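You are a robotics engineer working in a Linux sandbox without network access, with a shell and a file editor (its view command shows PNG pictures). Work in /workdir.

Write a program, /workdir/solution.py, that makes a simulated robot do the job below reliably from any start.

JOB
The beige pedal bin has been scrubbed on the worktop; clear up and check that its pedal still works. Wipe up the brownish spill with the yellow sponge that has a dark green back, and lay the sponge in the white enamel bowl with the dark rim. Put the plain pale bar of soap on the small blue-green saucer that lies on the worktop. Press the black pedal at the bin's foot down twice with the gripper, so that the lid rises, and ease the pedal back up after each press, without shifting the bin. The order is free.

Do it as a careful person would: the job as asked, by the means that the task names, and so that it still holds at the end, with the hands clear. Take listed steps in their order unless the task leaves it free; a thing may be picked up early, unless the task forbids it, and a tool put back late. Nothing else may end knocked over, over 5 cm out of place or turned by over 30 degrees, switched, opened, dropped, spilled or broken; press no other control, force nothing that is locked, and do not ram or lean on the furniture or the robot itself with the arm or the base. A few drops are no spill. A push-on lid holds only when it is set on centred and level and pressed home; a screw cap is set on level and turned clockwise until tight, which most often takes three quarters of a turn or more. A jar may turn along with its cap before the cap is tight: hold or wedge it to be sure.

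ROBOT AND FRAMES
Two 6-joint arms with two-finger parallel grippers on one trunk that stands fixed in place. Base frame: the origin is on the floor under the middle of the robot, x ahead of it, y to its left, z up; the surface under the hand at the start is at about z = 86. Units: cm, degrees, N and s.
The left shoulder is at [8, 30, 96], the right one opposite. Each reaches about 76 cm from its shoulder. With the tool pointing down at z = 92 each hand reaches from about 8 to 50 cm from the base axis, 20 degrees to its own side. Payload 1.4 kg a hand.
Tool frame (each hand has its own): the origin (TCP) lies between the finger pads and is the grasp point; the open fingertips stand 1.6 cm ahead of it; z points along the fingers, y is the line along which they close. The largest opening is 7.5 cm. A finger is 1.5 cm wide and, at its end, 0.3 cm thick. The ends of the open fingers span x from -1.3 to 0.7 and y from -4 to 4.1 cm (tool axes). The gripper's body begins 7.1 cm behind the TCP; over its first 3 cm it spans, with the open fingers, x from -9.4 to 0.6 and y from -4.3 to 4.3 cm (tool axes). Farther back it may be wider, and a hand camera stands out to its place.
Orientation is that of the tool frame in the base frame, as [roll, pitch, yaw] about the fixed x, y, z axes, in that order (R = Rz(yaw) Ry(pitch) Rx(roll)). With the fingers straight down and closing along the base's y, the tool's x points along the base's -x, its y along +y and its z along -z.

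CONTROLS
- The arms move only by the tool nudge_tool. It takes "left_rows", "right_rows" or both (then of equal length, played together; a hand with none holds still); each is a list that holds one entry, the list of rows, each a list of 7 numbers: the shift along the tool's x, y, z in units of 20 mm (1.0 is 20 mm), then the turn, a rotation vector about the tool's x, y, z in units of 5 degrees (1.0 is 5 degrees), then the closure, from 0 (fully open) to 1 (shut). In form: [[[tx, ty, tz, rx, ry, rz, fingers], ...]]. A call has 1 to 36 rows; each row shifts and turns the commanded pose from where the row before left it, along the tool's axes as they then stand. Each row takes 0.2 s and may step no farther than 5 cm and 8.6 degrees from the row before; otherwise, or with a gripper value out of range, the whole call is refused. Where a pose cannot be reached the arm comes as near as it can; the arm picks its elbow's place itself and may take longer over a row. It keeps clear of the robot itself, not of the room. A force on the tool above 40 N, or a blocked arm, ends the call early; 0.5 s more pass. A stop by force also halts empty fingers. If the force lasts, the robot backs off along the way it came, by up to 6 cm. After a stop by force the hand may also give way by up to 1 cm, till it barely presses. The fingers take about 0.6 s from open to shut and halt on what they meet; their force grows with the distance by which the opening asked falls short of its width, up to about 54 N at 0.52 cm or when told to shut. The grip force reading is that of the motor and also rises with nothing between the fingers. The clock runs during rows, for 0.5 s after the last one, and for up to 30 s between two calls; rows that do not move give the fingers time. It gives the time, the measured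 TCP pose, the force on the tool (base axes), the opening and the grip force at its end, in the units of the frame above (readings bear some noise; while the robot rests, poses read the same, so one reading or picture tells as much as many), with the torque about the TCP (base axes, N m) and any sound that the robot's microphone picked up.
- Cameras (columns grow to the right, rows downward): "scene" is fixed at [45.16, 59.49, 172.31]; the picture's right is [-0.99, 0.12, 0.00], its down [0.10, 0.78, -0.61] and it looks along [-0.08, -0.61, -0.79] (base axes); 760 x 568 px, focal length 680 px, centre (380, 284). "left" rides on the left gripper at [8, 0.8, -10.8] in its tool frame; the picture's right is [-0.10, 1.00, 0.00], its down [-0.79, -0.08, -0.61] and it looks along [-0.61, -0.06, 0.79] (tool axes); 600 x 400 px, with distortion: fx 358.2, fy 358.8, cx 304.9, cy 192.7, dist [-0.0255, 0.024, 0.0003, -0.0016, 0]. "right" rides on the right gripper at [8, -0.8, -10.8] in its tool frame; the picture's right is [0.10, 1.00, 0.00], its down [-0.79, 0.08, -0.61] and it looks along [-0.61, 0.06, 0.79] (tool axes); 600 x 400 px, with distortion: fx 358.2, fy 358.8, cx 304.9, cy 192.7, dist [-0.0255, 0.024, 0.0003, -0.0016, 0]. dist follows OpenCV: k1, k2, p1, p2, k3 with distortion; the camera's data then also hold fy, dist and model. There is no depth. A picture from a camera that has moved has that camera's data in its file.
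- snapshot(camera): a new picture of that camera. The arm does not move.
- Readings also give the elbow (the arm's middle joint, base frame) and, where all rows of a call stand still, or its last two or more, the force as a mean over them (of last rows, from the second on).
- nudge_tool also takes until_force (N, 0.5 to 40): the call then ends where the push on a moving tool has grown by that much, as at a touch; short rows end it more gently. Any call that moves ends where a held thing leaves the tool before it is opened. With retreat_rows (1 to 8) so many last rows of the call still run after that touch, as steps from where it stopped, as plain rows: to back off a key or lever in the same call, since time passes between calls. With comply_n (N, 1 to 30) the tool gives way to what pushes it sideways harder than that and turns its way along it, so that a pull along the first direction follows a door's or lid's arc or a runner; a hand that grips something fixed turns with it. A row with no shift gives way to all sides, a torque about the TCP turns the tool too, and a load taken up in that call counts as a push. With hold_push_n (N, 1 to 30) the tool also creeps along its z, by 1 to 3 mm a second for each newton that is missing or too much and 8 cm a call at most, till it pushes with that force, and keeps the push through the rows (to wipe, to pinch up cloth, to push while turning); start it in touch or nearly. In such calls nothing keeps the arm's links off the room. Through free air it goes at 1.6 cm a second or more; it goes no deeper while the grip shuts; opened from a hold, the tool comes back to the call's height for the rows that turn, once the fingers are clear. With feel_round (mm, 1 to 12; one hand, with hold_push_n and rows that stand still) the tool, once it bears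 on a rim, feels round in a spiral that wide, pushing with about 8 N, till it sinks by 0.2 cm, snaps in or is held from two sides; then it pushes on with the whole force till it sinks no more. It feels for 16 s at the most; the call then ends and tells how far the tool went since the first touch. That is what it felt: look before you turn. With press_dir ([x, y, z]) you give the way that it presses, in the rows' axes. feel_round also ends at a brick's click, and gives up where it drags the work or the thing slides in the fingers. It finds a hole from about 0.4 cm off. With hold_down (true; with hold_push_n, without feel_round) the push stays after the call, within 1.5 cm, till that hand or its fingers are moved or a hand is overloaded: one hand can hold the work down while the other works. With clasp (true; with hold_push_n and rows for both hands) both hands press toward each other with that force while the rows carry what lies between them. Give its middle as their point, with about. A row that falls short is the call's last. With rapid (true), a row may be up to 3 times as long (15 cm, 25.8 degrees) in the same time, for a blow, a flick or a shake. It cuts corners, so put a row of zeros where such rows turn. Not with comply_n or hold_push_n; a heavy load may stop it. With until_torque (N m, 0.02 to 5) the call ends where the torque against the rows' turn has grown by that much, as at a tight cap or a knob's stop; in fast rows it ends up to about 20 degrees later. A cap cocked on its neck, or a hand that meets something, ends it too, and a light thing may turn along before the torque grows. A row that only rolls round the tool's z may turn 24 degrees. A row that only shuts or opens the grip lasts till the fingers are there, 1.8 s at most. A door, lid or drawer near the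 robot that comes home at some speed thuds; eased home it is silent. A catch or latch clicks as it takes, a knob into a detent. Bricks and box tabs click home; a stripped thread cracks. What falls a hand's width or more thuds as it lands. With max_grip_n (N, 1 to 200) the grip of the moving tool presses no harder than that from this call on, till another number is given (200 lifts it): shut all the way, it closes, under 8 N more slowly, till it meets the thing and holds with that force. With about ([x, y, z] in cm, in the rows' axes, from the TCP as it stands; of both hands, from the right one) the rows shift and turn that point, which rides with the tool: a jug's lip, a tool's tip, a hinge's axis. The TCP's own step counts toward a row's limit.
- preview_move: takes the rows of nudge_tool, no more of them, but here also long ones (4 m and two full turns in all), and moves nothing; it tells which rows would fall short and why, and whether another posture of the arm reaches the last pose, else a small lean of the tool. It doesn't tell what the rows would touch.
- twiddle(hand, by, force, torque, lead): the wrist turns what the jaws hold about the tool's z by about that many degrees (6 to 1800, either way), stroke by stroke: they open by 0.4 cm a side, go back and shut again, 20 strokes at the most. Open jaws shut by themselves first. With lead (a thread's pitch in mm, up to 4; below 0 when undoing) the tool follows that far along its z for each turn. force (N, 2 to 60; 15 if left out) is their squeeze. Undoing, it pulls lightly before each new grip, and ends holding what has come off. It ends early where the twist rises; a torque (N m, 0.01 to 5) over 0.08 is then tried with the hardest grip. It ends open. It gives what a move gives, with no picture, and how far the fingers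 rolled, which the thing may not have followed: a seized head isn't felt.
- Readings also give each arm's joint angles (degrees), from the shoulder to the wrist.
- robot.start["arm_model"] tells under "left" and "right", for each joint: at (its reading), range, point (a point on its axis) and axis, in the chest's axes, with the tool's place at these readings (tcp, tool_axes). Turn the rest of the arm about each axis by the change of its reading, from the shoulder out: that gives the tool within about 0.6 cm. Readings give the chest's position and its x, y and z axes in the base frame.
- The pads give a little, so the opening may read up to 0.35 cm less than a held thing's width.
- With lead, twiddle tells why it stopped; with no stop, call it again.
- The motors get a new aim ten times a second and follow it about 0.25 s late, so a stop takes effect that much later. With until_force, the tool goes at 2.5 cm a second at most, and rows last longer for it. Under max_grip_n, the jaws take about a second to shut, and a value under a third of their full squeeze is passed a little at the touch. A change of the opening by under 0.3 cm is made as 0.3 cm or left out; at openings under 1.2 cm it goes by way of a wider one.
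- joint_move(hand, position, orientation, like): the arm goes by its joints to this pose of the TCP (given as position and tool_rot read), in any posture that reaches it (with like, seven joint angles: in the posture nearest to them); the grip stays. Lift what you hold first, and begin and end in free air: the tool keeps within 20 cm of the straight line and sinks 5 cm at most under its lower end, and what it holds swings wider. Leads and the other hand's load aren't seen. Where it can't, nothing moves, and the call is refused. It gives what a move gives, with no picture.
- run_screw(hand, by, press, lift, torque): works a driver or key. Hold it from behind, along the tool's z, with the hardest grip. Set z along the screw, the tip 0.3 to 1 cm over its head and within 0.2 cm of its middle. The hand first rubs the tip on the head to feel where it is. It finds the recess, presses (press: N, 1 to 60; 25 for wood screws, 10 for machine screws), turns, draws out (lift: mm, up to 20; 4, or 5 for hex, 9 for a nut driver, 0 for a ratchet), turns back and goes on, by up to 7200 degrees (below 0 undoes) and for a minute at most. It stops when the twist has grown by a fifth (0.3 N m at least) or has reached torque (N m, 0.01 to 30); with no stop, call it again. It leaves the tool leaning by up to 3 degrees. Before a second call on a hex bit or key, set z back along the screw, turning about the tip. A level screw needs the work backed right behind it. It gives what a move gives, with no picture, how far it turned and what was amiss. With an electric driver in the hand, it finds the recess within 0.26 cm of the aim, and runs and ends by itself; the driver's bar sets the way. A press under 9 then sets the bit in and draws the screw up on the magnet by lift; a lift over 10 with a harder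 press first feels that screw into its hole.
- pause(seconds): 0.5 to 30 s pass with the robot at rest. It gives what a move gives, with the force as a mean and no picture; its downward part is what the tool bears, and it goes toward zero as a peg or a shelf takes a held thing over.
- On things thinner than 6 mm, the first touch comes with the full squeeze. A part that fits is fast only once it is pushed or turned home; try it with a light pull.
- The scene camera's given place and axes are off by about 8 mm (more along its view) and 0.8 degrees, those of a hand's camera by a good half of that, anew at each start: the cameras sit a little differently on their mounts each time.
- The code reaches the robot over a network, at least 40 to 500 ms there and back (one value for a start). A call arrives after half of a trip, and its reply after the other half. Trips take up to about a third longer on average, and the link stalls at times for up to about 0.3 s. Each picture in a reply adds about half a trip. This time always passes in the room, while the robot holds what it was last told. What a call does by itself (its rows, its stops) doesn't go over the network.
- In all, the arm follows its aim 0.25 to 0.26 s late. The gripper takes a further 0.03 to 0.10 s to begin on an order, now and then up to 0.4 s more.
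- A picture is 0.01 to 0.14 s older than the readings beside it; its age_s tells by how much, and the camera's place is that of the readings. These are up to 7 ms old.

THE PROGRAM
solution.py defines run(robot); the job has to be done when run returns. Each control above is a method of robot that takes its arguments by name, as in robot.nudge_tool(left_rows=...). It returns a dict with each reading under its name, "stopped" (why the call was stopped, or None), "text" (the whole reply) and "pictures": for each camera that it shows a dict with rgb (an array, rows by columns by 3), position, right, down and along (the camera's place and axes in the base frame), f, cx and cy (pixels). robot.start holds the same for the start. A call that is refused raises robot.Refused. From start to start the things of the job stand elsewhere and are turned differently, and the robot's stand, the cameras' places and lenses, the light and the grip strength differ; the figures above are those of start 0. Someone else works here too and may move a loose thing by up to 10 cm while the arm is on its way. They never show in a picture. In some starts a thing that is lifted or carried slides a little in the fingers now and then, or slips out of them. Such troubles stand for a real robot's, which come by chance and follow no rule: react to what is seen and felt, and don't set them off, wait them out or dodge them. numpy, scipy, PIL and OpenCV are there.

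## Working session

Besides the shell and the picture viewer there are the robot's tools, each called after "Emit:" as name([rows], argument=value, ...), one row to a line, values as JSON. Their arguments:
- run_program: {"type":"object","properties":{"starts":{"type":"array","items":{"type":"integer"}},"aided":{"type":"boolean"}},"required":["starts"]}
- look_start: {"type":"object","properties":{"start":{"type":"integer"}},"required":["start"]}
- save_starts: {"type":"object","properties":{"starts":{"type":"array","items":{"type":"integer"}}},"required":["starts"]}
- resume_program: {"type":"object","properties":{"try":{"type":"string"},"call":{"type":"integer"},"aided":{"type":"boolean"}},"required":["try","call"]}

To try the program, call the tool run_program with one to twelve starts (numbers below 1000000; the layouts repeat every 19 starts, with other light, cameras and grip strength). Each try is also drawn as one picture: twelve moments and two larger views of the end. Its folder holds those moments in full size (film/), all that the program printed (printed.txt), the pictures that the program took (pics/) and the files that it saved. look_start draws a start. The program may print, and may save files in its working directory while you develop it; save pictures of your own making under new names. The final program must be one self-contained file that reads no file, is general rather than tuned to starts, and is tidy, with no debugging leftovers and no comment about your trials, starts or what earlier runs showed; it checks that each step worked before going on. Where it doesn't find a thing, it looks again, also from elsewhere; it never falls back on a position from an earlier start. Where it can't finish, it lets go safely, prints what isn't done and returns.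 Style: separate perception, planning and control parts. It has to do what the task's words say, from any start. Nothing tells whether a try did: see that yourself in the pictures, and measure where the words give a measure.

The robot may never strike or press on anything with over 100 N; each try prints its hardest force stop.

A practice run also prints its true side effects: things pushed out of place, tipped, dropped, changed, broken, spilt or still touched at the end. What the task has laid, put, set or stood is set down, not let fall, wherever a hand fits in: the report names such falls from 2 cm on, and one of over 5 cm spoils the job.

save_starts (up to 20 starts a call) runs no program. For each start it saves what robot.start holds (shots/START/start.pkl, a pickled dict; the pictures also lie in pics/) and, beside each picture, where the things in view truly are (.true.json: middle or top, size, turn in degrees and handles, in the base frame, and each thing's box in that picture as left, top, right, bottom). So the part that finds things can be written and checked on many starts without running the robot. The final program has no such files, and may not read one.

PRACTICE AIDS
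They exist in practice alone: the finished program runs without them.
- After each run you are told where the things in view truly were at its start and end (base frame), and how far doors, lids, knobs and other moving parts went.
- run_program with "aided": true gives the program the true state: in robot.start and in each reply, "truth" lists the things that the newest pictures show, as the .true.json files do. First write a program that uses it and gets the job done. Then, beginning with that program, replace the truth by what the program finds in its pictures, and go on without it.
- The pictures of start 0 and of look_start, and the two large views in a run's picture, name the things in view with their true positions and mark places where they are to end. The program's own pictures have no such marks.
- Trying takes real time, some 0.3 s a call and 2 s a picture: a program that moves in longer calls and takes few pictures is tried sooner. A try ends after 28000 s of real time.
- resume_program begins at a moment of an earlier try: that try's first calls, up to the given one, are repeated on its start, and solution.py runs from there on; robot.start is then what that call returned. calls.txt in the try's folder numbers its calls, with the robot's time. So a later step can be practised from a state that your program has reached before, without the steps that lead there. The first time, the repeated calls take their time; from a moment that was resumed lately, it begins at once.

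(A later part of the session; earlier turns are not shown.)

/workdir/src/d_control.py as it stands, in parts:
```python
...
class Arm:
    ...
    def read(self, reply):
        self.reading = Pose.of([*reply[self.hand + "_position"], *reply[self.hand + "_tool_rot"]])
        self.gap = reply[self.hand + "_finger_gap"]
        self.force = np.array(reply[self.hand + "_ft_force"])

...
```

```bash
cd /workdir; sed -n 1,330p src/b_perception.py
```

```text
# =============================================================================
# Perception
# =============================================================================

WORK_X, WORK_Y = (24.0, 92.0), (-70.0, 70.0)    # where things are looked for
STRAY = 14.0                                    # how far from its last place a thing is sought
FINGERTIP = np.array([0.55, 0.15, 1.55])        # a finger's apex; y counts from its pad
PEDAL_TOP, PEDAL_TO_BIN = 4.25, 15.0
BIN_RADIUS, BIN_HEIGHT = 12.5, 38.0
BOWL_RADIUS, BOWL_HEIGHT = 8.5, 5.6
SAUCER_RADIUS, SAUCER_HEIGHT = 6.4, 1.2


def ring(radius, z, count=48, x=0.0):
    angles = np.linspace(0, 2 * np.pi, count, endpoint=False)
    return np.c_[x + radius * np.cos(angles), radius * np.sin(angles), np.full(count, z)]


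def grid(length, width, z, count=4):
    return np.array([[length * u, width * v, z] for u, v in product(np.linspace(-0.5, 0.5, count), repeat=2)])


def rounded_box(length, width, low, high, corner, edge):
    layers = ((low, edge), (low + 0.3 * edge, 0.3 * edge), (low + edge, 0),
              (high - edge, 0), (high - 0.3 * edge, 0.3 * edge), (high, edge))
    quarters = ((1, 1, 0), (-1, 1, 90), (-1, -1, 180), (1, -1, 270))
    return np.array([[u * (length / 2 - corner), v * (width / 2 - corner), z] + (corner - inset) * heading(start + angle)
                     for (z, inset), (u, v, start), angle in product(layers, quarters, (0, 30, 60, 90))])


@dataclass(frozen=True)
class Model:
    """What a thing looks like.  Its frame lies at the middle of its foot."""
    size: tuple         # length, width, height
    parts: tuple        # convex point sets that make its outline
    colour: str         # the colour that the outline bounds
    probes: tuple       # (points, colour, least share of them that has this colour)
    yaws: tuple         # turns that a search tries


def block_model(size, corner, edge, colour, face):
    length, width, height = size
    probes = ((grid(length - 2, width - 2, height), face, 0.5), (ring(length, 1.0, 16), "worktop", 0.0))
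    return Model(size, (rounded_box(length, width, 0, height, corner, edge),), colour, probes, (0, 30, 60, 90, 120, 150))


MODELS = {
    "bowl": Model((2 * BOWL_RADIUS, 2 * BOWL_RADIUS, BOWL_HEIGHT), (ring(BOWL_RADIUS - 0.15, BOWL_HEIGHT - 0.15),), "white",
                  ((ring(6, BOWL_HEIGHT, 12), "white", 0.5), (ring(BOWL_RADIUS, BOWL_HEIGHT, 24), "line", 0.35),
                   (ring(13, 3.0, 16), "worktop", 0.15)), (0,)),
    "saucer": Model((2 * SAUCER_RADIUS, 2 * SAUCER_RADIUS, SAUCER_HEIGHT),
                    (np.vstack([ring(SAUCER_RADIUS, SAUCER_HEIGHT - 0.1), ring(SAUCER_RADIUS, SAUCER_HEIGHT - 0.25)]),), "teal",
                    ((ring(5.3, 1.0, 20), "teal", 0.25), (ring(8.5, 1.0, 16), "worktop", 0.2)), (0,)),
    "sponge": block_model((9.5, 6.5, 3.15), 0.7, 0.15, "sponge", "green"),
    "soap": block_model((8.5, 5.5, 3.5), 0.45, 0.4, "soap", "soap"),
    "pedal": Model((4.8, 9.3, PEDAL_TOP),
                   (rounded_box(4.8, 9.3, PEDAL_TOP - 0.85, PEDAL_TOP, 1.0, 0.2),
                    np.vstack([ring(BIN_RADIUS - 0.3, z, x=PEDAL_TO_BIN) for z in (-0.1, 2.2)])), "black",
                   ((grid(3.2, 7.4, PEDAL_TOP), "black", 0.6),
                    (grid(2, 14, 1.0) - [7.5, 0, 0], "worktop", 0.4),
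                    (np.vstack([ring(9, z, 8, PEDAL_TO_BIN) for z in (9, 14)]), "white", 0.5)), (-30, 0, 30)),
}


def sample(image, pixels):
    """The image at the pixels, between its points; zero outside it."""
    flat = np.asarray(pixels, np.float32).reshape(-1, 2)
    padded = np.resize(flat, (-(-len(flat) // 1000), 1000, 2))
    values = cv2.remap(image, padded, None, cv2.INTER_LINEAR)
    return values.reshape(-1, *image.shape[2:])[:len(flat)].reshape(*np.shape(pixels)[:-1], *image.shape[2:])


def disc(diameter):
    return cv2.getStructuringElement(cv2.MORPH_ELLIPSE, (diameter, diameter))


class View:
    """One picture, freed of distortion, with its colours and edges."""

    def __init__(self, name, picture, tool=None, gap=0.0):
        self.name, self.gap = name, gap
        self.focal = np.array([picture["f"], picture.get("fy", picture["f"])])
        self.centre = np.array([picture["cx"], picture["cy"]]) - 0.5
        left, _, right = np.linalg.svd(np.array([picture["right"], picture["down"], picture["along"]]).T)
        camera = Pose(np.array(picture["position"], float), left @ right)
        self.carrier = camera if tool is None else tool
        self.mount = self.carrier.inverse @ camera
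        rgb = np.asarray(picture["rgb"], np.float32) / 255
        if "dist" in picture:
            K = np.array([[self.focal[0], 0, self.centre[0]], [0, self.focal[1], self.centre[1]], [0, 0, 1]])
            maps = cv2.initUndistortRectifyMap(K, np.array(picture["dist"], float), None, K, rgb.shape[1::-1], cv2.CV_32FC1)
            rgb = cv2.remap(rgb, *maps, cv2.INTER_LINEAR, borderMode=cv2.BORDER_REPLICATE)
        self.rgb = cv2.GaussianBlur(rgb, (0, 0), 0.7)
        self.lab = cv2.cvtColor(self.rgb, cv2.COLOR_RGB2Lab)
        self.open = np.ones(rgb.shape[:2], np.float32)      # 0 where the robot is in the way
        self.found_edges = {}

    def camera(self, errors):
        """The camera's pose, given the twists of its carrier and of its mount."""
        return self.carrier.twisted(errors[:6]) @ self.mount.twisted(errors[6:12])

    def project(self, camera, points):
        local = (points - camera.p) @ camera.R
        return local[..., :2] / np.maximum(local[..., 2:], 0.5) * self.focal + self.centre

    def scale(self, camera, point):
        """Pixels to the centimetre at a point."""
        return self.focal[0] / max(np.linalg.norm(point - camera.p), 8.0)

    def cover(self, camera, points, margin):
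        """Marks what these points enclose as hidden."""
        hull = cv2.convexHull(self.project(camera, points).clip(-5000, 5000).astype(np.int32))
        cv2.fillConvexPoly(self.open, hull, 0)
        cv2.polylines(self.open, [hull], True, 0, 2 * margin)

    def cover_balls(self, camera, balls, margin):
        for ball in balls[(balls[:, :3] - camera.p) @ camera.R[:, 2] > balls[:, 3] + margin]:
            radius = self.focal[0] * (ball[3] + margin) / ((ball[:3] - camera.p) @ camera.R[:, 2])
            cv2.circle(self.open, self.project(camera, ball[:3]).astype(int).tolist(), int(radius), 0, -1)

    @cached_property
    def colours(self):
        light, a, b = cv2.split(self.lab)
        hue, chroma = np.degrees(np.arctan2(b, a)) % 360, np.hypot(a, b)
        thin_dark = cv2.morphologyEx(light, cv2.MORPH_BLACKHAT, disc(9)) > 14
        redness = a - np.interp(b, [18, 40, 52], [4.0, 8.0, 1.0])      # glare and lamp glow pale the worktop
        masks = {
            "worktop": (redness > 0) & (light > 24) & (chroma > 30 - 0.45 * np.maximum(light - 35, 0)),
            "soap": (redness < -1.5) & (hue < 120) & (chroma > np.where(a < -2, 12, 19)) & (light > 30),
            "sponge": (redness < -1.5) & (hue < 158) & (chroma > 14) & ((light > 35) | (a < -7)),
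            "green": (hue > 115) & (hue < 158) & (a < -9) & (light < 62),
            "teal": (hue > 145) & (hue < 230) & (chroma > 8) & (light > 35),
            "white": (light > 48) & (chroma < 32) & (a < 9) & (a > -9),
            "black": (light < 42) & (chroma < 23) & (a > -7),
            "line": cv2.dilate(thin_dark.astype(np.uint8), disc(5)) > 0,
        }
        return {name: mask.astype(np.float32) for name, mask in masks.items()}

    def edges(self, colour):
        """Points and outward normals where a colour meets its background (white: a dark rim)."""
        if colour not in self.found_edges:
            mask = cv2.morphologyEx(self.colours[colour].astype(np.uint8), cv2.MORPH_OPEN, np.ones((3, 3)))
            contours = [c[:, 0].astype(float) for c in cv2.findContours(mask, cv2.RETR_LIST, cv2.CHAIN_APPROX_NONE)[0] if len(c) > 24]
            points = np.vstack([np.zeros((1, 2))] + contours)
            normals = np.vstack([np.ones((1, 2))] + [(np.roll(c, -3, 0) - np.roll(c, 3, 0))[:, ::-1] * [-1, 1] for c in contours])
            normals /= np.linalg.norm(normals, axis=1, keepdims=True) + 1e-9
            steps = np.arange(-3.0, 5.1 if colour == "white" else 3.6, 0.5)
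            across = points[:, None] + steps[:, None] * normals[:, None]
            profile = sample(self.lab, across)
            good = sample(self.open, across).min(axis=1) > 0.99
            if colour == "white":
                light = profile[..., 0]
                depth = np.minimum(light[:, :1] - 12, light[:, -1:]) - light
                weight = np.maximum(depth - 0.6 * depth.max(axis=1, keepdims=True), 0) + 1e-9
                offset = weight @ steps / weight.sum(axis=1)
                good &= depth.max(axis=1) > 5
            else:
                profile = (profile - profile[:, :1]) * [0.4, 1.0, 0.5]
                change = profile[:, -1:]
                share = (profile * change).sum(axis=2) / ((change ** 2).sum(axis=2) + 1)
                offset = steps[-1] + 0.25 - 0.5 * share.clip(0, 1).sum(axis=1)
                behind = self.colours["worktop"] + (colour == "soap") * self.colours["teal"]
                good &= (sample(behind, across[:, -1]) > 0.5) & (np.linalg.norm(change[:, 0], axis=1) > 5)
            self.found_edges[colour] = (points + offset[:, None] * normals)[good], normals[good]
        return self.found_edges[colour]


def outline(view, camera, points):
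    """The corners of a convex part's outline in a picture."""
    pixels = view.project(camera, points)
    return pixels[cv2.convexHull(pixels.astype(np.float32), returnPoints=False).ravel()]


def outline_distance(view, camera, model, pose, pixels):
    """How far pixels lie outside a thing's outline, and the outline's normal there."""
    distances, normals = [], []
    for part in model.parts:
        corners = outline(view, camera, pose.carry(part))
        sides = (np.roll(corners, -1, 0) - corners)[:, ::-1] * [1, -1]
        sides /= np.linalg.norm(sides, axis=1, keepdims=True) + 1e-9
        beyond = pixels @ sides.T - (corners * sides).sum(axis=1)
        distances.append(beyond.max(axis=1))
        normals.append(sides[beyond.argmax(axis=1)])
    nearest, each = np.argmin(distances, axis=0), np.arange(len(pixels))
    return np.array(distances)[nearest, each], np.array(normals)[nearest, each]


def slopes(function, values, step=0.01):
    base = function(values)
    return base, np.array([function(values + step * unit) - base for unit in np.eye(len(values))]).T / step


@dataclass
class Match:
    """A thing's outline laid over a picture."""
    values: np.ndarray      # the camera's two twists, then the thing's pose
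    spread: np.ndarray      # their covariance
    support: float          # share of the outline that lies on edges
    surprise: float         # squared distance from what was expected, in standard deviations

    @property
    def pose(self):
        return Pose.of(self.values[12:])


def match_outline(view, model, expected, spread):
    """Fits camera errors and a thing's pose to a picture's edges; None if it isn't seen there."""
    values = np.array(expected, float)
    points, normals = view.edges(model.colour)
    scale = view.scale(view.camera(values), values[12:15])
    noise = 0.5 + 0.04 * scale
    stiffness = np.linalg.inv(spread)

    def distance(v, pixels):
        return outline_distance(view, view.camera(v), model, Pose.of(v[12:]), pixels)

    near = np.abs(distance(values, points)[0]) < 4.5 * scale
    points, normals = points[near], normals[near]
    for gate in (3.0, 2.5, 2.0, 1.5, 1.0, 0.7, 0.5, 0.35, 0.25, 0.25):
        gate = max(gate * scale, 2.0)
        off, facing = distance(values, points)
        used = np.flatnonzero((np.abs(off) < gate) & ((facing * normals).sum(axis=1) > 0.6))
        if len(used) < 15:
            return None
        few = points[used[::1 + len(used) // 120]]
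        off, slope = slopes(lambda v: distance(v, few)[0], values)
        worth = min(len(used) / scale / 3, 10) / len(few)       # neighbours err alike: 3 cm of edge count once
        weight = worth / noise ** 2 / (1 + (3 * off / gate) ** 2)
        information = slope.T @ (weight[:, None] * slope) + stiffness
        values -= np.linalg.solve(information, slope.T @ (weight * off) + stiffness @ (values - expected))
    support = judge_outline(view, model, values, points[used], gate)
    if not support:
        return None
    return Match(values, np.linalg.inv(information), support, float((values - expected) @ stiffness @ (values - expected)))


def spills_over(view, model, match):
    """Whether the thing's colour goes on beyond much of the matched outline."""
    camera = view.camera(match.values)
    along = outline_marks(outline(view, camera, match.pose.carry(model.parts[0])))
    outward = along - along.mean(axis=0)
    beyond = along + outward / np.linalg.norm(outward, axis=1, keepdims=True) * (3 + 0.4 * view.scale(camera, match.pose.p))
    return model.colour in ("soap", "sponge", "teal") and sample(view.colours[model.colour] * view.open, beyond).mean() > 0.25


def outline_marks(corners, count=80):
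    loop = np.vstack([corners, corners[:1]])
    run = np.r_[0, np.cumsum(np.linalg.norm(np.diff(loop, axis=0), axis=1))]
    marks = np.linspace(0, run[-1], count, endpoint=False)
    return np.c_[np.interp(marks, run, loop[:, 0]), np.interp(marks, run, loop[:, 1])]


def judge_outline(view, model, values, points, gate):
    """The share of an outline that lies on edges, or 0 if the picture speaks against the thing."""
    camera, pose = view.camera(values), Pose.of(values[12:])
    for probes, colour, least in model.probes:
        pixels = view.project(camera, pose.carry(probes))
        seen = sample(view.open, pixels) > 0.99
        if seen.sum() >= 3 and sample(view.colours[colour], pixels[seen]).mean() < least:
            return 0.0
    corners = outline(view, camera, pose.carry(model.parts[0]))
    inside = cv2.fillConvexPoly(np.zeros(view.open.shape, np.uint8), corners.clip(-5000, 5000).round().astype(np.int32), 1)
    inside = (cv2.erode(inside, disc(5)) > 0) & (view.open > 0)
    if inside.sum() < 40 or (view.colours["worktop"] * (view.lab[..., 1] > 11))[inside].mean() > 0.08:
        return 0.0
    share = float((np.linalg.norm(outline_marks(corners)[:, None] - points, axis=2).min(axis=1) < gate).mean())
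    return share if share >= 0.2 else 0.0


def likely_places(view, camera, model, near=None, count=3):
    """The poses on the worktop, or near a point, at which a picture's colours fit a thing best."""
    spans = (WORK_X, WORK_Y) if near is None else [(middle - STRAY, middle + STRAY) for middle in near[:2]]
    xs, ys = np.meshgrid(*(np.arange(*span) for span in spans), indexing="ij")
    places = np.stack([xs, ys, np.full(xs.shape, TOP)], axis=-1)
    scores = []
    for yaw in model.yaws:
        score = 1.0
        for probes, colour, _ in model.probes:
            pixels = view.project(camera, places[:, :, None] + Pose.flat([0, 0], yaw, 0).carry(probes))
            score = score * sample(view.colours[colour] * view.open, pixels).mean(axis=2)
        scores.append(ndimage.gaussian_filter(score, 0.8))
    best, found = np.max(scores, axis=0), []
    while len(found) < count and best.max() > 0.04:
        cell = np.unravel_index(best.argmax(), best.shape)
        found.append(Pose.flat(places[cell], model.yaws[np.argmax([score[cell] for score in scores])]))
        best[np.hypot(xs - xs[cell], ys - ys[cell]) < 4] = 0
    return found


def find_fingertip(view, expected):
    """The apex of the dark finger near a pixel, or None if its background is dark too."""
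    u, v = expected.round().astype(int)
    light, a, b = cv2.split(view.lab[v - 36:v + 44, u - 36:u + 36])
    tone = light + 0.8 * np.hypot(a, b)
    finger, behind = np.percentile(tone[-10:], 15), np.median(tone[:40])
    labels, count = ndimage.label(tone < (finger + behind) / 2)
    if behind - finger < 35 or not labels[-1].any():
        return None
    rows, columns = np.nonzero(labels == np.bincount(labels[-1][labels[-1] > 0]).argmax())
    top = rows.min()
    if top < 3 or np.ptp(columns[rows < top + 12]) > 20:
        return None
    return np.array([u - 36 + columns[rows < top + 3].mean(), v - 36 + top - 0.5])


def finger_hulls(gap):
    """Point sets round the two fingers and the body behind them, in the tool frame."""
    finger = np.array([[0.6, 0, 1.6], [-1.3, 0, 1.6], [0.6, 0.3, 1.6], [0.6, 0, -7], [-6, 0, -7], [0.6, 1.9, -6.2]])
    return [(finger + [0, gap / 2, 0]) * [1, side, 1] for side in (1, -1)] + [
        np.array(list(product((0.6, -9.4), (-5.0, 5.0), (-6.6, -8.0))))]


class Belief:
    """A Kalman filter over the things' poses and the errors of cameras and joints."""

    JOINT_OFFSETS = np.array([1.0, 1.0, 1.0, 1.5, 1.8, 2.5])
    JOINT_PLAY = np.array([0.25, 0.3, 0.4, 0.8, 0.9, 0.9])
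    WOBBLE = np.array([0.06] * 3 + [0.25] * 3)
    LYING = np.array([4.0, 4.0, 0.05, 0.3, 0.3, 25.0])
    PROPPED = np.array([4.0, 4.0, 0.7, 7.0, 7.0, 25.0])
    SURPRISE = 22.0

    def __init__(self):
        self.slots, self.mean, self.spread = {}, np.zeros(0), np.zeros((0, 0))
        self.last_joints = {}
        self.reset("scene", [0.7] * 3 + [0.7] * 3)
        self.reset("scene mount", [0.01] * 6)
        for hand in SIDE:
            self.reset(hand, self.JOINT_OFFSETS)
            self.reset(hand + " play", self.JOINT_PLAY)
```

```bash
cd /workdir; sed -n 330,620p src/b_perception.py
```

```text
            self.reset(hand + " play", self.JOINT_PLAY)
            self.reset(hand + " wobble", self.WOBBLE)
            self.reset(hand + " mount", [0.3] * 3 + [0.4] * 3)

    def reset(self, name, deviations, values=0.0):
        if name not in self.slots:
            self.slots[name] = slice(len(self.mean), len(self.mean) + 6)
            self.mean, self.spread = np.pad(self.mean, (0, 6)), np.pad(self.spread, (0, 6))
        self.fade(name, 0.0, deviations)
        self.mean[self.slots[name]] = values

    def fade(self, name, kept, deviations):
        """Keeps a share of what is known about a slot and fills up with its usual scatter."""
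        slot = self.slots[name]
        self.mean[slot] *= kept
        self.spread[slot] *= kept
        self.spread[:, slot] *= kept
        self.spread[slot, slot] += (1 - kept ** 2) * np.diag(np.square(deviations))

    def pick(self, name):
        return np.eye(len(self.mean))[self.slots[name]]

    def play_kept(self, hand, posture):
        return float(np.exp(-np.linalg.norm(posture.joints - self.last_joints.get(hand, posture.joints)) / 90))

    def advance(self, hand, reading):
        """Moves on to the posture in which a hand takes its next picture."""
        posture = Posture(hand, reading)
        self.fade(hand + " play", self.play_kept(hand, posture), self.JOINT_PLAY)
        self.fade(hand + " wobble", 0.0, self.WOBBLE)
        self.last_joints[hand] = posture.joints

    def tool_error(self, hand, reading):
        posture = Posture(hand, reading)
        kept = self.play_kept(hand, posture)
        joints = self.mean[self.slots[hand]] + kept * self.mean[self.slots[hand + " play"]]
        return posture.jacobian @ joints + kept * self.mean[self.slots[hand + " wobble"]]

    def true_pose(self, hand, reading):
        return reading.twisted(self.tool_error(hand, reading))

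    def reading_for(self, hand, pose):
        """What the arm reads when its tool truly is at a pose."""
        return pose.twisted(-self.tool_error(hand, pose.twisted(-self.tool_error(hand, pose))))

    def errors_of(self, view):
        """The matrix that takes the state to the two twists of a view's camera."""
        name, carrier = view.name, self.pick(view.name)
        if name in SIDE:
            carrier = Posture(name, view.carrier).jacobian @ (carrier + self.pick(name + " play")) + self.pick(name + " wobble")
        return np.vstack([carrier, self.pick(name + " mount")])

    def camera(self, view):
        return view.camera(self.errors_of(view) @ self.mean)

    def absorb(self, matrix, values, spread):
        """Takes on new values and a new covariance for matrix @ state."""
        before = matrix @ self.spread @ matrix.T
        gain = np.linalg.solve(before, matrix @ self.spread).T
        self.mean += gain @ (values - matrix @ self.mean)
        self.spread -= gain @ (before - spread) @ gain.T
        self.spread = (self.spread + self.spread.T) / 2

    def pose(self, thing):
        return Pose.of(self.mean[self.slots[thing]]) if thing in self.slots else None

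    @property
    def things(self):
        return {thing: self.pose(thing) for thing in MODELS if thing in self.slots}

    def doubt(self, thing):
        slot = self.slots[thing]
        return float(np.sqrt(np.trace(self.spread[slot, slot][:2, :2])))

    def learn_mount(self, view):
        """Learns how a hand's camera sits from where it sees the open fingertips."""
        matrix = self.pick(view.name + " mount")
        tips = (FINGERTIP + [0, view.gap / 2, 0]) * np.array([[1, 1, 1], [1, -1, 1]])
        expected, slope = slopes(lambda twist: view.project(view.mount.twisted(twist), tips).ravel(), matrix @ self.mean)
        seen = [find_fingertip(view, pixel) for pixel in expected.reshape(2, 2)]
        if any(tip is None for tip in seen):
            return False
        stiffness, miss = np.linalg.inv(matrix @ self.spread @ matrix.T), np.ravel(seen) - expected
        spread = np.linalg.inv(stiffness + slope.T @ slope / 1.5 ** 2)
        step = spread @ slope.T @ miss / 1.5 ** 2
        if step @ stiffness @ step + np.sum((miss - slope @ step) ** 2) / 1.5 ** 2 > 2 * self.SURPRISE:
            return False
        self.absorb(matrix, matrix @ self.mean + step, spread)
        return True

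    def track(self, view, thing):
        """Looks for a thing where it is believed to be."""
        matrix = np.vstack([self.errors_of(view), self.pick(thing)])
        match = match_outline(view, MODELS[thing], matrix @ self.mean, matrix @ self.spread @ matrix.T)
        if match is None or match.surprise > self.SURPRISE:
            return None
        self.absorb(matrix, match.values, match.spread)
        return match

    def try_at(self, view, model, pose, deviations):
        """Matches a thing near a pose without taking the result on."""
        errors = self.errors_of(view)
        spread = np.diag(np.r_[np.zeros(12), np.square(deviations)])
        spread[:12, :12] = errors @ self.spread @ errors.T
        return match_outline(view, model, np.r_[errors @ self.mean, pose.values], spread)

    def search(self, view, thing, near=None, deviations=LYING):
        """Looks for a thing on the worktop and forgets its old place if it is found."""
        model = MODELS[thing]
        tries = [(self.try_at(view, model, pose, deviations), pose) for pose in likely_places(view, self.camera(view), model, near)]
        tries = [(match, pose) for match, pose in tries if match and match.support >= 0.36
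                 and match.surprise < self.SURPRISE and not spills_over(view, model, match)]
        if not tries:
            return None
        match, pose = max(tries, key=lambda pair: pair[0].support)
        self.reset(thing, deviations, pose.values)
        self.absorb(np.vstack([self.errors_of(view), self.pick(thing)]), match.values, match.spread)
        return match


CELL = 0.25
PLAN = np.stack(np.meshgrid(np.arange(*WORK_X, CELL), np.arange(*WORK_Y, CELL), [TOP], indexing="ij"), axis=-1)[:, :, 0]


def cells_of(points):
    """Row and column of points in the plan of the worktop."""
    return tuple(np.round((np.asarray(points)[..., k] - PLAN[0, 0, k]) / CELL).astype(int).clip(0, PLAN.shape[k] - 1) for k in (0, 1))


def solid_of(thing):
    """Point sets that enclose all of a thing."""
    extra = {"bowl": [np.vstack([ring(BOWL_RADIUS, BOWL_HEIGHT), ring(7.5, 2.8), ring(4.5, 0)])],
             "pedal": [np.vstack([ring(BIN_RADIUS + 0.5, z, x=PEDAL_TO_BIN) for z in (0, BIN_HEIGHT)]),
                       np.vstack([grid(6, 11, z) for z in (BIN_HEIGHT - 6, BIN_HEIGHT - 2)])]}
    return list(MODELS[thing].parts) + extra.get(thing, [])


class TopView:
    """A picture laid flat on the worktop, without what the robot and the known things hide."""

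    def __init__(self, view, camera, things):
        for thing, pose in things.items():
            for part in solid_of(thing):
                points = pose.carry(part)
                if ((points - camera.p) @ camera.R[:, 2]).max() > 0:
                    view.cover(camera, points, int(1 + 0.5 * view.scale(camera, pose.p)))
        pixels, rays = view.project(camera, PLAN), PLAN - camera.p
        steep = -rays[..., 2] > 0.3 * np.linalg.norm(rays, axis=2)
        self.seen = (sample(view.open, pixels) > 0.99) & steep & (rays @ camera.R[:, 2] > 1)
        self.bare = self.seen & (sample(view.colours["worktop"], pixels) > 0.5)
        self.tone = np.log(sample(view.rgb, pixels) + 0.02)

    def clutter(self):
        """Cells of small things that stand free on the worktop."""
        labels, count = ndimage.label(self.seen & ~self.bare)
        areas = np.bincount(labels.ravel()) * CELL ** 2
        return ((areas > 6) & (areas < 130))[labels] & (labels > 0)

    def above_ground(self, values):
        """Values less their median over the worktop round about."""
        valid = ndimage.binary_erosion(self.bare, iterations=2)
        if not valid.any():
            return np.zeros(values.shape)
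        weight = cv2.GaussianBlur(valid.astype(np.float32), (0, 0), 5 / CELL) + 1e-6
        filled = np.where(valid, values, cv2.GaussianBlur(values * valid, (0, 0), 5 / CELL) / weight)
        ground = ndimage.median_filter(filled[::4, ::4], 17)
        return np.where(valid, cv2.GaussianBlur(filled, (0, 0), 1) - cv2.resize(ground, values.shape[::-1]), 0)

    def stains(self, least_area):
        """Sharp-edged patches that lack blue and are no shadows: (strength, points), strongest first."""
        tint = self.above_ground(self.tone[..., 2] - self.tone[..., 0])
        shade = self.above_ground(self.tone[..., 0])
        labels, count = ndimage.label(ndimage.binary_opening((tint < -0.09) & (shade > -0.2), iterations=2))
        found = []
        for label in np.flatnonzero(np.bincount(labels.ravel())[1:] * CELL ** 2 >= least_area) + 1:
            patch = ndimage.binary_fill_holes(labels == label)
            area = patch.sum() * CELL ** 2
            inward = ndimage.binary_erosion(patch, iterations=1) & ~ndimage.binary_erosion(patch, iterations=4)
            outward = ndimage.binary_dilation(patch, iterations=4) & ~ndimage.binary_dilation(patch, iterations=1)
            step = np.median(tint[outward]) - np.median(tint[inward])
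            if area < 200 and step > 0.1 and self.bare[outward].mean() > 0.6 and np.median(shade[outward]) > -0.08:
                found.append((step * np.sqrt(area), PLAN[ndimage.binary_dilation(patch, iterations=2)]))
        return sorted(found, key=lambda stain: -stain[0])


class World:
    """What the pictures have shown: the things, the free worktop, clutter and stains."""

    def __init__(self):
        self.belief = Belief()
        self.bare = np.zeros(PLAN.shape[:2], bool)
        self.odd = np.zeros(PLAN.shape[:2], bool)
        self.clutter_distance = np.full(PLAN.shape[:2], 100.0)
        self.stains = []
        self.spill = None               # points of the worktop that still want wiping
        self.lost = set(MODELS)         # things that may be anywhere
        self.handled = set()            # things that may lie on something else

    def open_view(self, name, picture, arms):
        """A view with the robot and what it holds masked out."""
        belief = self.belief
        view = View(name, picture, arms[name].reading, arms[name].gap) if name in arms else View(name, picture)
        for hand, arm in arms.items():
            load = [] if arm.load is None else [arm.in_tool.carry(rounded_box(*np.add(MODELS[arm.load].size[:2], 1), -0.7, 4.2, 1, 0))]
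            if hand == name:
                belief.advance(hand, arm.reading)
                if arm.gap > 7:
                    belief.learn_mount(view)
                for hull in finger_hulls(arm.gap) + load:
                    view.cover(view.mount.twisted(belief.pick(hand + " mount") @ belief.mean), hull, 5)
            else:
                tool, camera = belief.true_pose(hand, arm.reading), belief.camera(view)
                view.cover_balls(camera, np.vstack([carry_balls(tool, hand_balls(hand, arm.gap)), Posture(hand, tool).balls]), 2.5)
                for hull in load:
                    view.cover(camera, tool.carry(hull), 8)
        return view

    def recognise(self, view, things):
        """Updates these things from a view and returns the ones that it shows."""
        seen = {thing for thing in things if thing not in self.lost and self.belief.track(view, thing)}
        for thing in things:
            near = None if thing in self.lost else self.belief.pose(thing).p
            if thing not in seen and self.belief.search(view, thing, near, Belief.PROPPED if thing in self.handled else Belief.LYING):
                seen.add(thing)
        self.lost -= seen
        return seen

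    def top_view(self, view):
        return TopView(view, self.belief.camera(view), self.belief.things)

    def map_worktop(self, views):
        """Takes the free worktop, clutter and stains from views."""
        for view in views:
            top = self.top_view(view)
            self.bare |= top.bare
            self.odd |= top.clutter()
            self.stains += top.stains(least_area=10)
        clutter = self.odd & ~self.bare
        for thing, pose in self.belief.things.items():
            for part in MODELS[thing].parts:
                points = pose.carry(part)
                clutter &= np.hypot(*(PLAN - points.mean(axis=0))[..., :2].T).T > np.ptp(points[:, :2], axis=0).max() / 2 + 3.5
        clutter = ndimage.binary_opening(clutter, iterations=3)
        if clutter.any():
            self.clutter_distance = np.maximum(ndimage.distance_transform_edt(~clutter) * CELL - 1.0, 0)

    def likeliest_spill(self):
        """Points of the stain within reach that the views agree on most, or None."""
        stains = [(strength, points) for strength, points in self.stains if apart(points[0], arm_base(nearer_hand(points[0]))) < 64]
        groups = [[other for other in stains if apart(other[1].mean(axis=0), points.mean(axis=0)) < 4] for _, points in stains]
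        if not groups:
            return None
        group = max(groups, key=lambda group: sum(strength for strength, _ in group))
        return max(group, key=lambda stain: stain[0])[1]

    def leftovers(self, view):
        """Points of the spill's old place that a view shows stained, and the share of that place that it shows."""
        top = self.top_view(view)
        old = np.zeros(PLAN.shape[:2], bool)
        old[cells_of(self.spill)] = True
        near = ndimage.distance_transform_edt(~old) * CELL < 2.5
        stains = [points for _, points in top.stains(least_area=1.5) if near[cells_of(points)].mean() > 0.7]
        return np.vstack([np.zeros((0, 3))] + stains), top.bare[old].mean()

    def sponge_in_bowl(self, view):
        """Whether a view shows the sponge's green back, and all of it within the bowl's rim."""
        camera, bowl = self.belief.camera(view), self.belief.pose("bowl")
        rim = outline(view, camera, bowl.carry(np.vstack([ring(BOWL_RADIUS, z) for z in (BOWL_HEIGHT, BOWL_HEIGHT + 1.5)])))
        inside = cv2.fillConvexPoly(np.zeros(view.open.shape, np.uint8), rim.clip(-5000, 5000).astype(np.int32), 1) > 0
        labels, _ = ndimage.label(view.colours["green"] * view.open > 0)
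        green = np.isin(labels, labels[inside]) & (labels > 0)
        return green.sum() > 8 * view.scale(camera, bowl.p) ** 2 and inside[green].mean() > 0.9

    def lid_darkness(self, view):
        """The share of the bin's top that looks dark, as it does with the lid up; None if it is out of view."""
        points = self.belief.pose("pedal").carry(np.vstack([ring(radius, BIN_HEIGHT - 3.5, 24, PEDAL_TO_BIN) for radius in (3, 6, 9)]))
        camera = self.belief.camera(view)
        pixels = view.project(camera, points)
        seen = sample(view.open, pixels) > 0.99
        return float(sample(view.colours["black"], pixels[seen]).mean()) if seen.mean() > 0.3 and camera.p[2] > points[0, 2] + 10 else None

    def free_spots(self, thing, near):
        """Places with bare worktop all round at which to set a thing down, the nearest first."""
        free = ndimage.binary_closing(self.bare, iterations=4) | (np.hypot(*(PLAN - near)[..., :2].T).T < 6.5)
        if self.spill is not None:
            free[cells_of(self.spill)] = False
        room = np.minimum(ndimage.distance_transform_edt(free) * CELL, self.clutter_distance)
        spots = [spot for spot in PLAN[::12, ::12][room[::12, ::12] > 7]
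                 if all(apart(spot, pose.p) > MODELS[other].size[0] / 2 + 8.5 for other, pose in self.belief.things.items() if other != thing)]
        return sorted(spots, key=lambda spot: apart(spot, near))
```

```bash
cd /workdir; cat tmp/lg.sh; cat tmp/show.py; cat build.sh; head -c 2500 runs/010_start2/log.txt; echo; ls runs/010_start2
```

```text
#!/bin/bash
# lg.sh dir from to
sed 's/, /,/g' /workdir/runs/$1/log.txt | grep -v -E ' step_to| travel| rise| take_for|pick ->' | awk -v a=${2:-0} -v b=${3:-9999} '$1+0>=a && $1+0<=b' | sed 's/| err.*//' | cut -c1-${4:-200}
import sys,cv2,numpy as np,pickle
rec=pickle.load(open(sys.argv[1]+'/rec.pkl','rb')); ims=[]
for n in sys.argv[2:]:
    c,p=list(rec[int(n)][2]['pictures'].items())[0]; im=cv2.resize(np.asarray(p['rgb'],np.uint8)[...,::-1],(540,380),interpolation=cv2.INTER_AREA)
    if c!='scene': im=im[::-1,::-1].copy()
    cv2.putText(im,n,(5,22),0,.7,(0,0,255),2); ims.append(im)
c=3 if len(ims)>4 else 2
while len(ims)%c: ims.append(ims[0]*0)
cv2.imwrite('tmp/v.png',np.vstack([np.hstack(ims[i:i+c]) for i in range(0,len(ims),c)]))
#!/bin/bash
# build.sh [dev [experiment.py]]
cd /workdir
python3 - "$@" <<'P'
import sys,glob
parts=[open(f).read().rstrip('\n') for f in sorted(glob.glob('src/[a-e]_*.py'))]
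s='\n\n\n'.join(parts)+'\n'
if sys.argv[1:]: s+=open('src/z_dev.py').read()
if sys.argv[2:]: s+='\n'+open(sys.argv[2]).read()
open('solution.py','w').write(s); compile(s,'solution.py','exec')
P
  0.0 get_ready
  0.0 rise left 9.0 9.0
  0.9   #1 l n6 [24.85, 31.3, 87.94] lag [-0.01, -0.01, -0.01] [0.0, 0.1, -0.0] f [0.7, -1.1, -0.8] gap 7.49 0.1 
  0.9 TROUBLE the left arm didn't get where it was sent
  0.9 recover
  0.9 let_go left
  2.2   #2 l n3 [24.86, 31.3, 87.94] lag [0.09, -0.4, -0.04] [-1.0, -0.1, -0.8] f [0.6, 0.4, 0.2] gap 7.49 0.1 
  2.2 rise left 7.0
  3.3   #3 l n10 [24.86, 31.3, 87.95] lag [0.09, -0.4, -0.03] [-1.0, -0.1, -0.8] f [0.9, 0.5, -1.1] gap 7.49 0.0 
  3.3 TROUBLE the left arm didn't get where it was sent
  3.3 let_go right
  4.6   #4 r n3 [39.66, -30.03, 88.57] lag [0.0, -0.01, 0.0] [0.0, 0.0, 0.0] f [-0.3, -1.4, 1.0] gap 7.49 0.1 
  4.6 rise right 7.0
  7.1   #5 r n9 [39.55, -30.01, 94.93] lag [-0.11, 0.01, 6.36] [-0.0, 1.0, -0.0] f [-0.5, 0.4, -2.6] gap 7.49 0.0 
  7.1 get_ready
  7.1 rise left 9.0 9.0
  8.0   #6 l n6 [24.86, 31.3, 87.96] lag [0.03, 0.13, -0.03] [0.3, -0.1, 0.2] f [0.7, -0.5, -0.8] gap 7.49 0.1 
  8.0 TROUBLE the left arm didn't get where it was sent
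  8.0 recover
  8.0 let_go left
  9.3   #7 l n3 [24.86, 31.3, 87.96] lag [0.06, -0.2, -0.03] [-0.5, -0.1, -0.3] f [0.5, -0.3, -0.2] gap 7.49 0.0 
  9.3 rise left 7.0
 10.5   #8 l n10 [24.86, 31.3, 87.96] lag [0.06, -0.2, -0.03] [-0.5, -0.1, -0.3] f [0.6, 0.2, -1.0] gap 7.49 0.2 
 10.5 TROUBLE the left arm didn't get where it was sent
 10.5 get_ready
 10.5 rise left 9.0 9.0
 11.6   #9 l n6 [24.86, 31.3, 87.96] lag [-0.08, 0.04, -0.13] [0.1, 0.2, 0.1] f [0.6, -0.2, -1.0] gap 7.49 0.0 
 11.6 TROUBLE the left arm didn't get where it was sent
 11.6 recover
 11.6 let_go left
 12.9   #10 l n3 [24.87, 31.3, 87.96] lag [-0.06, -0.1, -0.14] [-0.3, 0.2, -0.2] f [0.2, -0.4, -1.0] gap 7.49 0.1 
 12.9 rise left 7.0
 14.0   #11 l n10 [24.87, 31.3, 87.96] lag [-0.06, -0.1, -0.14] [-0.3, 0.2, -0.2] f [0.0, 0.3, -0.7] gap 7.49 0.1 
 14.0 TROUBLE the left arm didn't get where it was sent
 14.0 get_ready
 14.0 rise left 9.0 9.0
 14.9   #12 l n6 [24.87, 31.3, 87.97] lag [-0.28, 0.09, -0.24] [0.2, 0.8, 0.2] f [0.8, -0.4, -0.5] gap 7.49 0.0 
 14.9 TROUBLE the left arm didn't get where it was sent
 14.9 recover
 14.9 let_go left
 16.2   #13 l n3 [24.87, 31.3, 87.97] lag [0.23, -0.16, 0.12] [-0.4, -0.6, -0.3] f [1.1, -0.3, 0.1] gap 7.49 0.0 
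 16.2 rise left 7.0
 17.4   #14 l n10 [24.87, 31.3, 87.97] lag [0.23, -0.16, 0.12] [-0.4, -0.6, -0.3] f [0.4, 0.3, -1.2] gap 7.49 0.0 
 17.4 TROUBLE the left arm didn't get where it was sent
 17.4 get_ready
 17.4 rise left 9.0 9.0
 18.2   #15 l 
calls.txt
film
film.png
log.txt
pics
printed.txt
rec.pkl
solution.py
```

```bash
cd /workdir; cat > tmp/ld.py <<'E'
import pickle,numpy as np,sys
sys.path.insert(0,'/workdir')
src='\n'.join(open(f'/workdir/src/{n}.py').read() for n in ('a_geometry','b_perception','c_planning','d_control','e_job'))
exec(compile(src,'sol','exec'),globals())
np.set_printoptions(precision=2,suppress=True,linewidth=200)
E
python3 - <<'E'
exec(open('tmp/ld.py').read())
rec=pickle.load(open('runs/010_start2/rec.pkl','rb'))
print(rec[1][2]['text']); print(np.array(rec[1][1]['left_rows'][0]))
s=rec[0][2]
print({k:s[k] for k in s if k.startswith('left') })
print(s['arm_model']['left'])
for i in range(19):
    s=pickle.load(open(f'shots/{i}/start.pkl','rb'))
    print(i,s['left_position'],s['left_tool_rot'],s['left_joint angles'],'|',s['right_position'],s['right_tool_rot'])
E
```

```text
time: 0.9
left_position: [24.85, 31.3, 87.94]
left_tool_rot: [166.3, 38.7, 160.0]
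left_ft_force: [0.7, -1.1, -0.8]
left_ft_torque: [-0.03, -0.03, -0.02]
left_finger_gap: 7.49
left_gripper_force: 0.1
left_joint angles: [0.5, -51.1, 0.0, 163.2, 27.3, 91.1, -15.1]
left_elbow: [-12.61, 30.19, 112.6]
left hand out of reach, approached as far as the arm can: row 1 (row 1: the arm would meet the robot's body; short by 0.6 cm and 0.0 degrees)
right_position: [39.66, -30.03, 88.57]
right_tool_rot: [179.8, 0.0, -179.7]
right_ft_force: [-0.1, 0.1, -0.2]
right_ft_torque: [-0.01, -0.01, 0.0]
right_finger_gap: 7.49
right_gripper_force: 0.0
right_joint angles: [-0.1, 26.6, 0.0, 93.3, 60.1, 89.8, -0.4]
right_elbow: [19.81, -30.0, 119.6]
left joints allow a turn about the tool's z of: [70.0, 0.0]
chest position: [-0.0, 0.0, 96.0]
chest axes: [[1.0, 0.0, 0.0], [0.0, 1.0, 0.0], [0.0, 0.0, 1.0]]
[[-0.1   0.03 -0.35  0.    0.    0.    0.  ]
 [-0.25  0.07 -0.88  0.    0.    0.    0.  ]
 [-0.32  0.09 -1.14  0.    0.    0.    0.  ]
 [-0.32  0.09 -1.14  0.    0.    0.    0.  ]
 [-0.25  0.07 -0.88  0.    0.    0.    0.  ]
 [-0.1   0.03 -0.35  0.    0.    0.    0.  ]]
{'left_position': [24.86, 31.31, 87.95], 'left_tool_rot': [166.3, 38.8, 160.0], 'left_ft_force': [1.0, -0.9, -0.3], 'left_ft_torque': [0.0, -0.01, 0.0], 'left_finger_gap': 7.49, 'left_gripper_force': 0.0, 'left_joint angles': [0.5, -51.1, 0.0, 163.2, 27.2, 91.1, -15.1], 'left_elbow': [-12.61, 30.11, 112.59]}
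{'at': [0.45, -51.14, 0.0, 163.2, 27.22, 91.08, -15.14], 'range': [[-148.0, 173.0], [-88.0, 118.0], [0.0, 0.0], [2.0, 175.0], [-88.0, 88.0], [2.0, 178.0], [-118.0, 118.0]], 'point': [[6.0, 30.0, -4.09], [8.0, 29.98, 0.0], [8.0, 29.98, 0.0], [-12.56, 30.14, 16.56], [12.4, 29.95, 12.92], [20.22, 29.89, 9.89], [19.53, 29.96, 4.64]], 'axis': [[0.0, 0.0, -1.0], [0.0079, 1.0, 0.0], [0.0, 0.0, 0.0], [0.0079, 1.0, 0.0], [0.0079, 1.0, 0.0], [0.7579, -0.006, 0.6523], [-0.6523, -0.0137, 0.7578]], 'slides': [False, False, False, False, False, False, False], 'tcp': [24.85, 31.31, -8.04], 'tool_axes': [[-0.7328, 0.2669, -0.6259], [0.1937, 0.9636, 0.1842], [0.6523, 0.0137, -0.7578]]}
0 [30.74, 30.25, 88.59] [179.6, 0.1, -180.0] [-0.2, 8.1, 0.0, 117.8, 54.0, 90.4, -0.2] | [39.77, -29.98, 88.55] [-179.6, 0.3, -179.4]
1 [30.61, 29.99, 88.6] [-179.6, 0.2, 180.0] [-0.2, 7.8, 0.0, 118.2, 53.9, 89.6, -0.2] | [39.64, -29.95, 88.53] [-179.7, -0.1, -179.5]
2 [24.86, 31.31, 87.95] [166.3, 38.8, 160.0] [0.5, -51.1, 0.0, 163.2, 27.2, 91.1, -15.1] | [39.66, -30.02, 88.57] [179.8, 0.0, -179.7]
3 [23.82, 31.36, 87.07] [166.4, 36.4, 158.9] [0.6, -51.9, 0.0, 164.4, 29.0, 91.1, -16.4] | [40.02, -30.16, 88.58] [-179.7, 0.8, 179.7]
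4 [39.58, 30.22, 88.62] [179.7, -0.3, 179.9] [-0.2, 26.7, 0.0, 93.0, 60.6, 90.3, -0.3] | [32.73, -53.59, 88.63] [-179.6, 0.4, 179.8]
5 [24.91, 31.35, 88.03] [166.0, 38.9, 159.7] [0.4, -51.3, 0.0, 163.2, 27.2, 91.1, -15.4] | [39.58, -30.12, 88.49] [179.7, -0.3, 179.6]
6 [39.82, 29.97, 88.63] [179.5, 0.3, 179.5] [0.3, 26.6, 0.0, 93.1, 60.0, 90.5, -0.2] | [39.5, -29.74, 88.5] [179.5, -0.5, -179.5]
7 [39.73, 29.99, 88.5] [179.6, 0.1, 179.4] [0.3, 26.7, 0.0, 93.3, 60.0, 90.4, -0.3] | [30.66, -30.05, 88.42] [-179.7, 0.2, -179.6]
8 [39.81, 30.24, 88.63] [179.7, 0.3, -180.0] [-0.2, 26.6, 0.0, 93.1, 60.0, 90.3, -0.3] | [25.3, -59.44, 88.72] [-179.2, -0.2, 179.8]
9 [39.67, 29.94, 88.53] [179.6, 0.0, 179.3] [0.3, 26.7, 0.0, 93.3, 60.0, 90.4, -0.3] | [30.86, -30.23, 88.5] [-179.7, 0.8, 179.9]
10 [39.83, 29.93, 88.55] [179.6, 0.3, 179.3] [0.4, 26.7, 0.0, 93.1, 59.8, 90.4, -0.3] | [30.84, -29.74, 88.45] [179.3, 0.7, -179.1]
11 [39.82, 29.95, 88.54] [179.6, 0.3, 179.5] [0.3, 26.7, 0.0, 93.2, 59.8, 90.4, -0.2] | [26.53, -59.26, 89.06] [-178.6, 0.6, 179.8]
12 [30.77, 29.83, 88.68] [-179.7, 0.7, 179.4] [0.3, 7.6, 0.0, 118.0, 53.7, 89.7, -0.3] | [39.84, -29.96, 88.54] [-179.6, 0.4, -179.5]
13 [39.87, 29.97, 88.51] [179.6, 0.5, 179.5] [0.3, 26.7, 0.0, 93.3, 59.6, 90.4, -0.2] | [31.64, -54.6, 88.6] [-179.3, 0.0, 179.7]
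14 [39.86, 29.87, 88.63] [-180.0, 0.3, 179.4] [0.3, 26.7, 0.0, 93.0, 60.0, 90.0, -0.3] | [39.43, -29.7, 88.57] [179.6, -0.5, -179.3]
15 [30.63, 30.08, 88.44] [-179.8, 0.2, 180.0] [-0.2, 7.9, 0.0, 118.4, 53.5, 89.8, -0.2] | [30.56, -30.02, 88.41] [-179.7, 0.0, -179.4]
16 [39.74, 30.26, 88.01] [179.7, 0.1, -180.0] [-0.2, 27.0, 0.0, 93.9, 58.9, 90.3, -0.3] | [31.76, -55.06, 88.82] [-179.5, 1.1, 179.6]
17 [39.93, 29.75, 88.65] [-179.7, 0.5, 179.4] [0.3, 26.6, 0.0, 93.0, 59.9, 89.7, -0.3] | [31.28, -55.13, 88.77] [-179.0, 0.1, 179.9]
18 [39.49, 29.86, 88.92] [-180.0, -0.5, 179.5] [0.3, 26.5, 0.0, 92.7, 61.3, 90.0, -0.2] | [39.86, -29.72, 88.54] [179.4, 0.5, -179.6]
```

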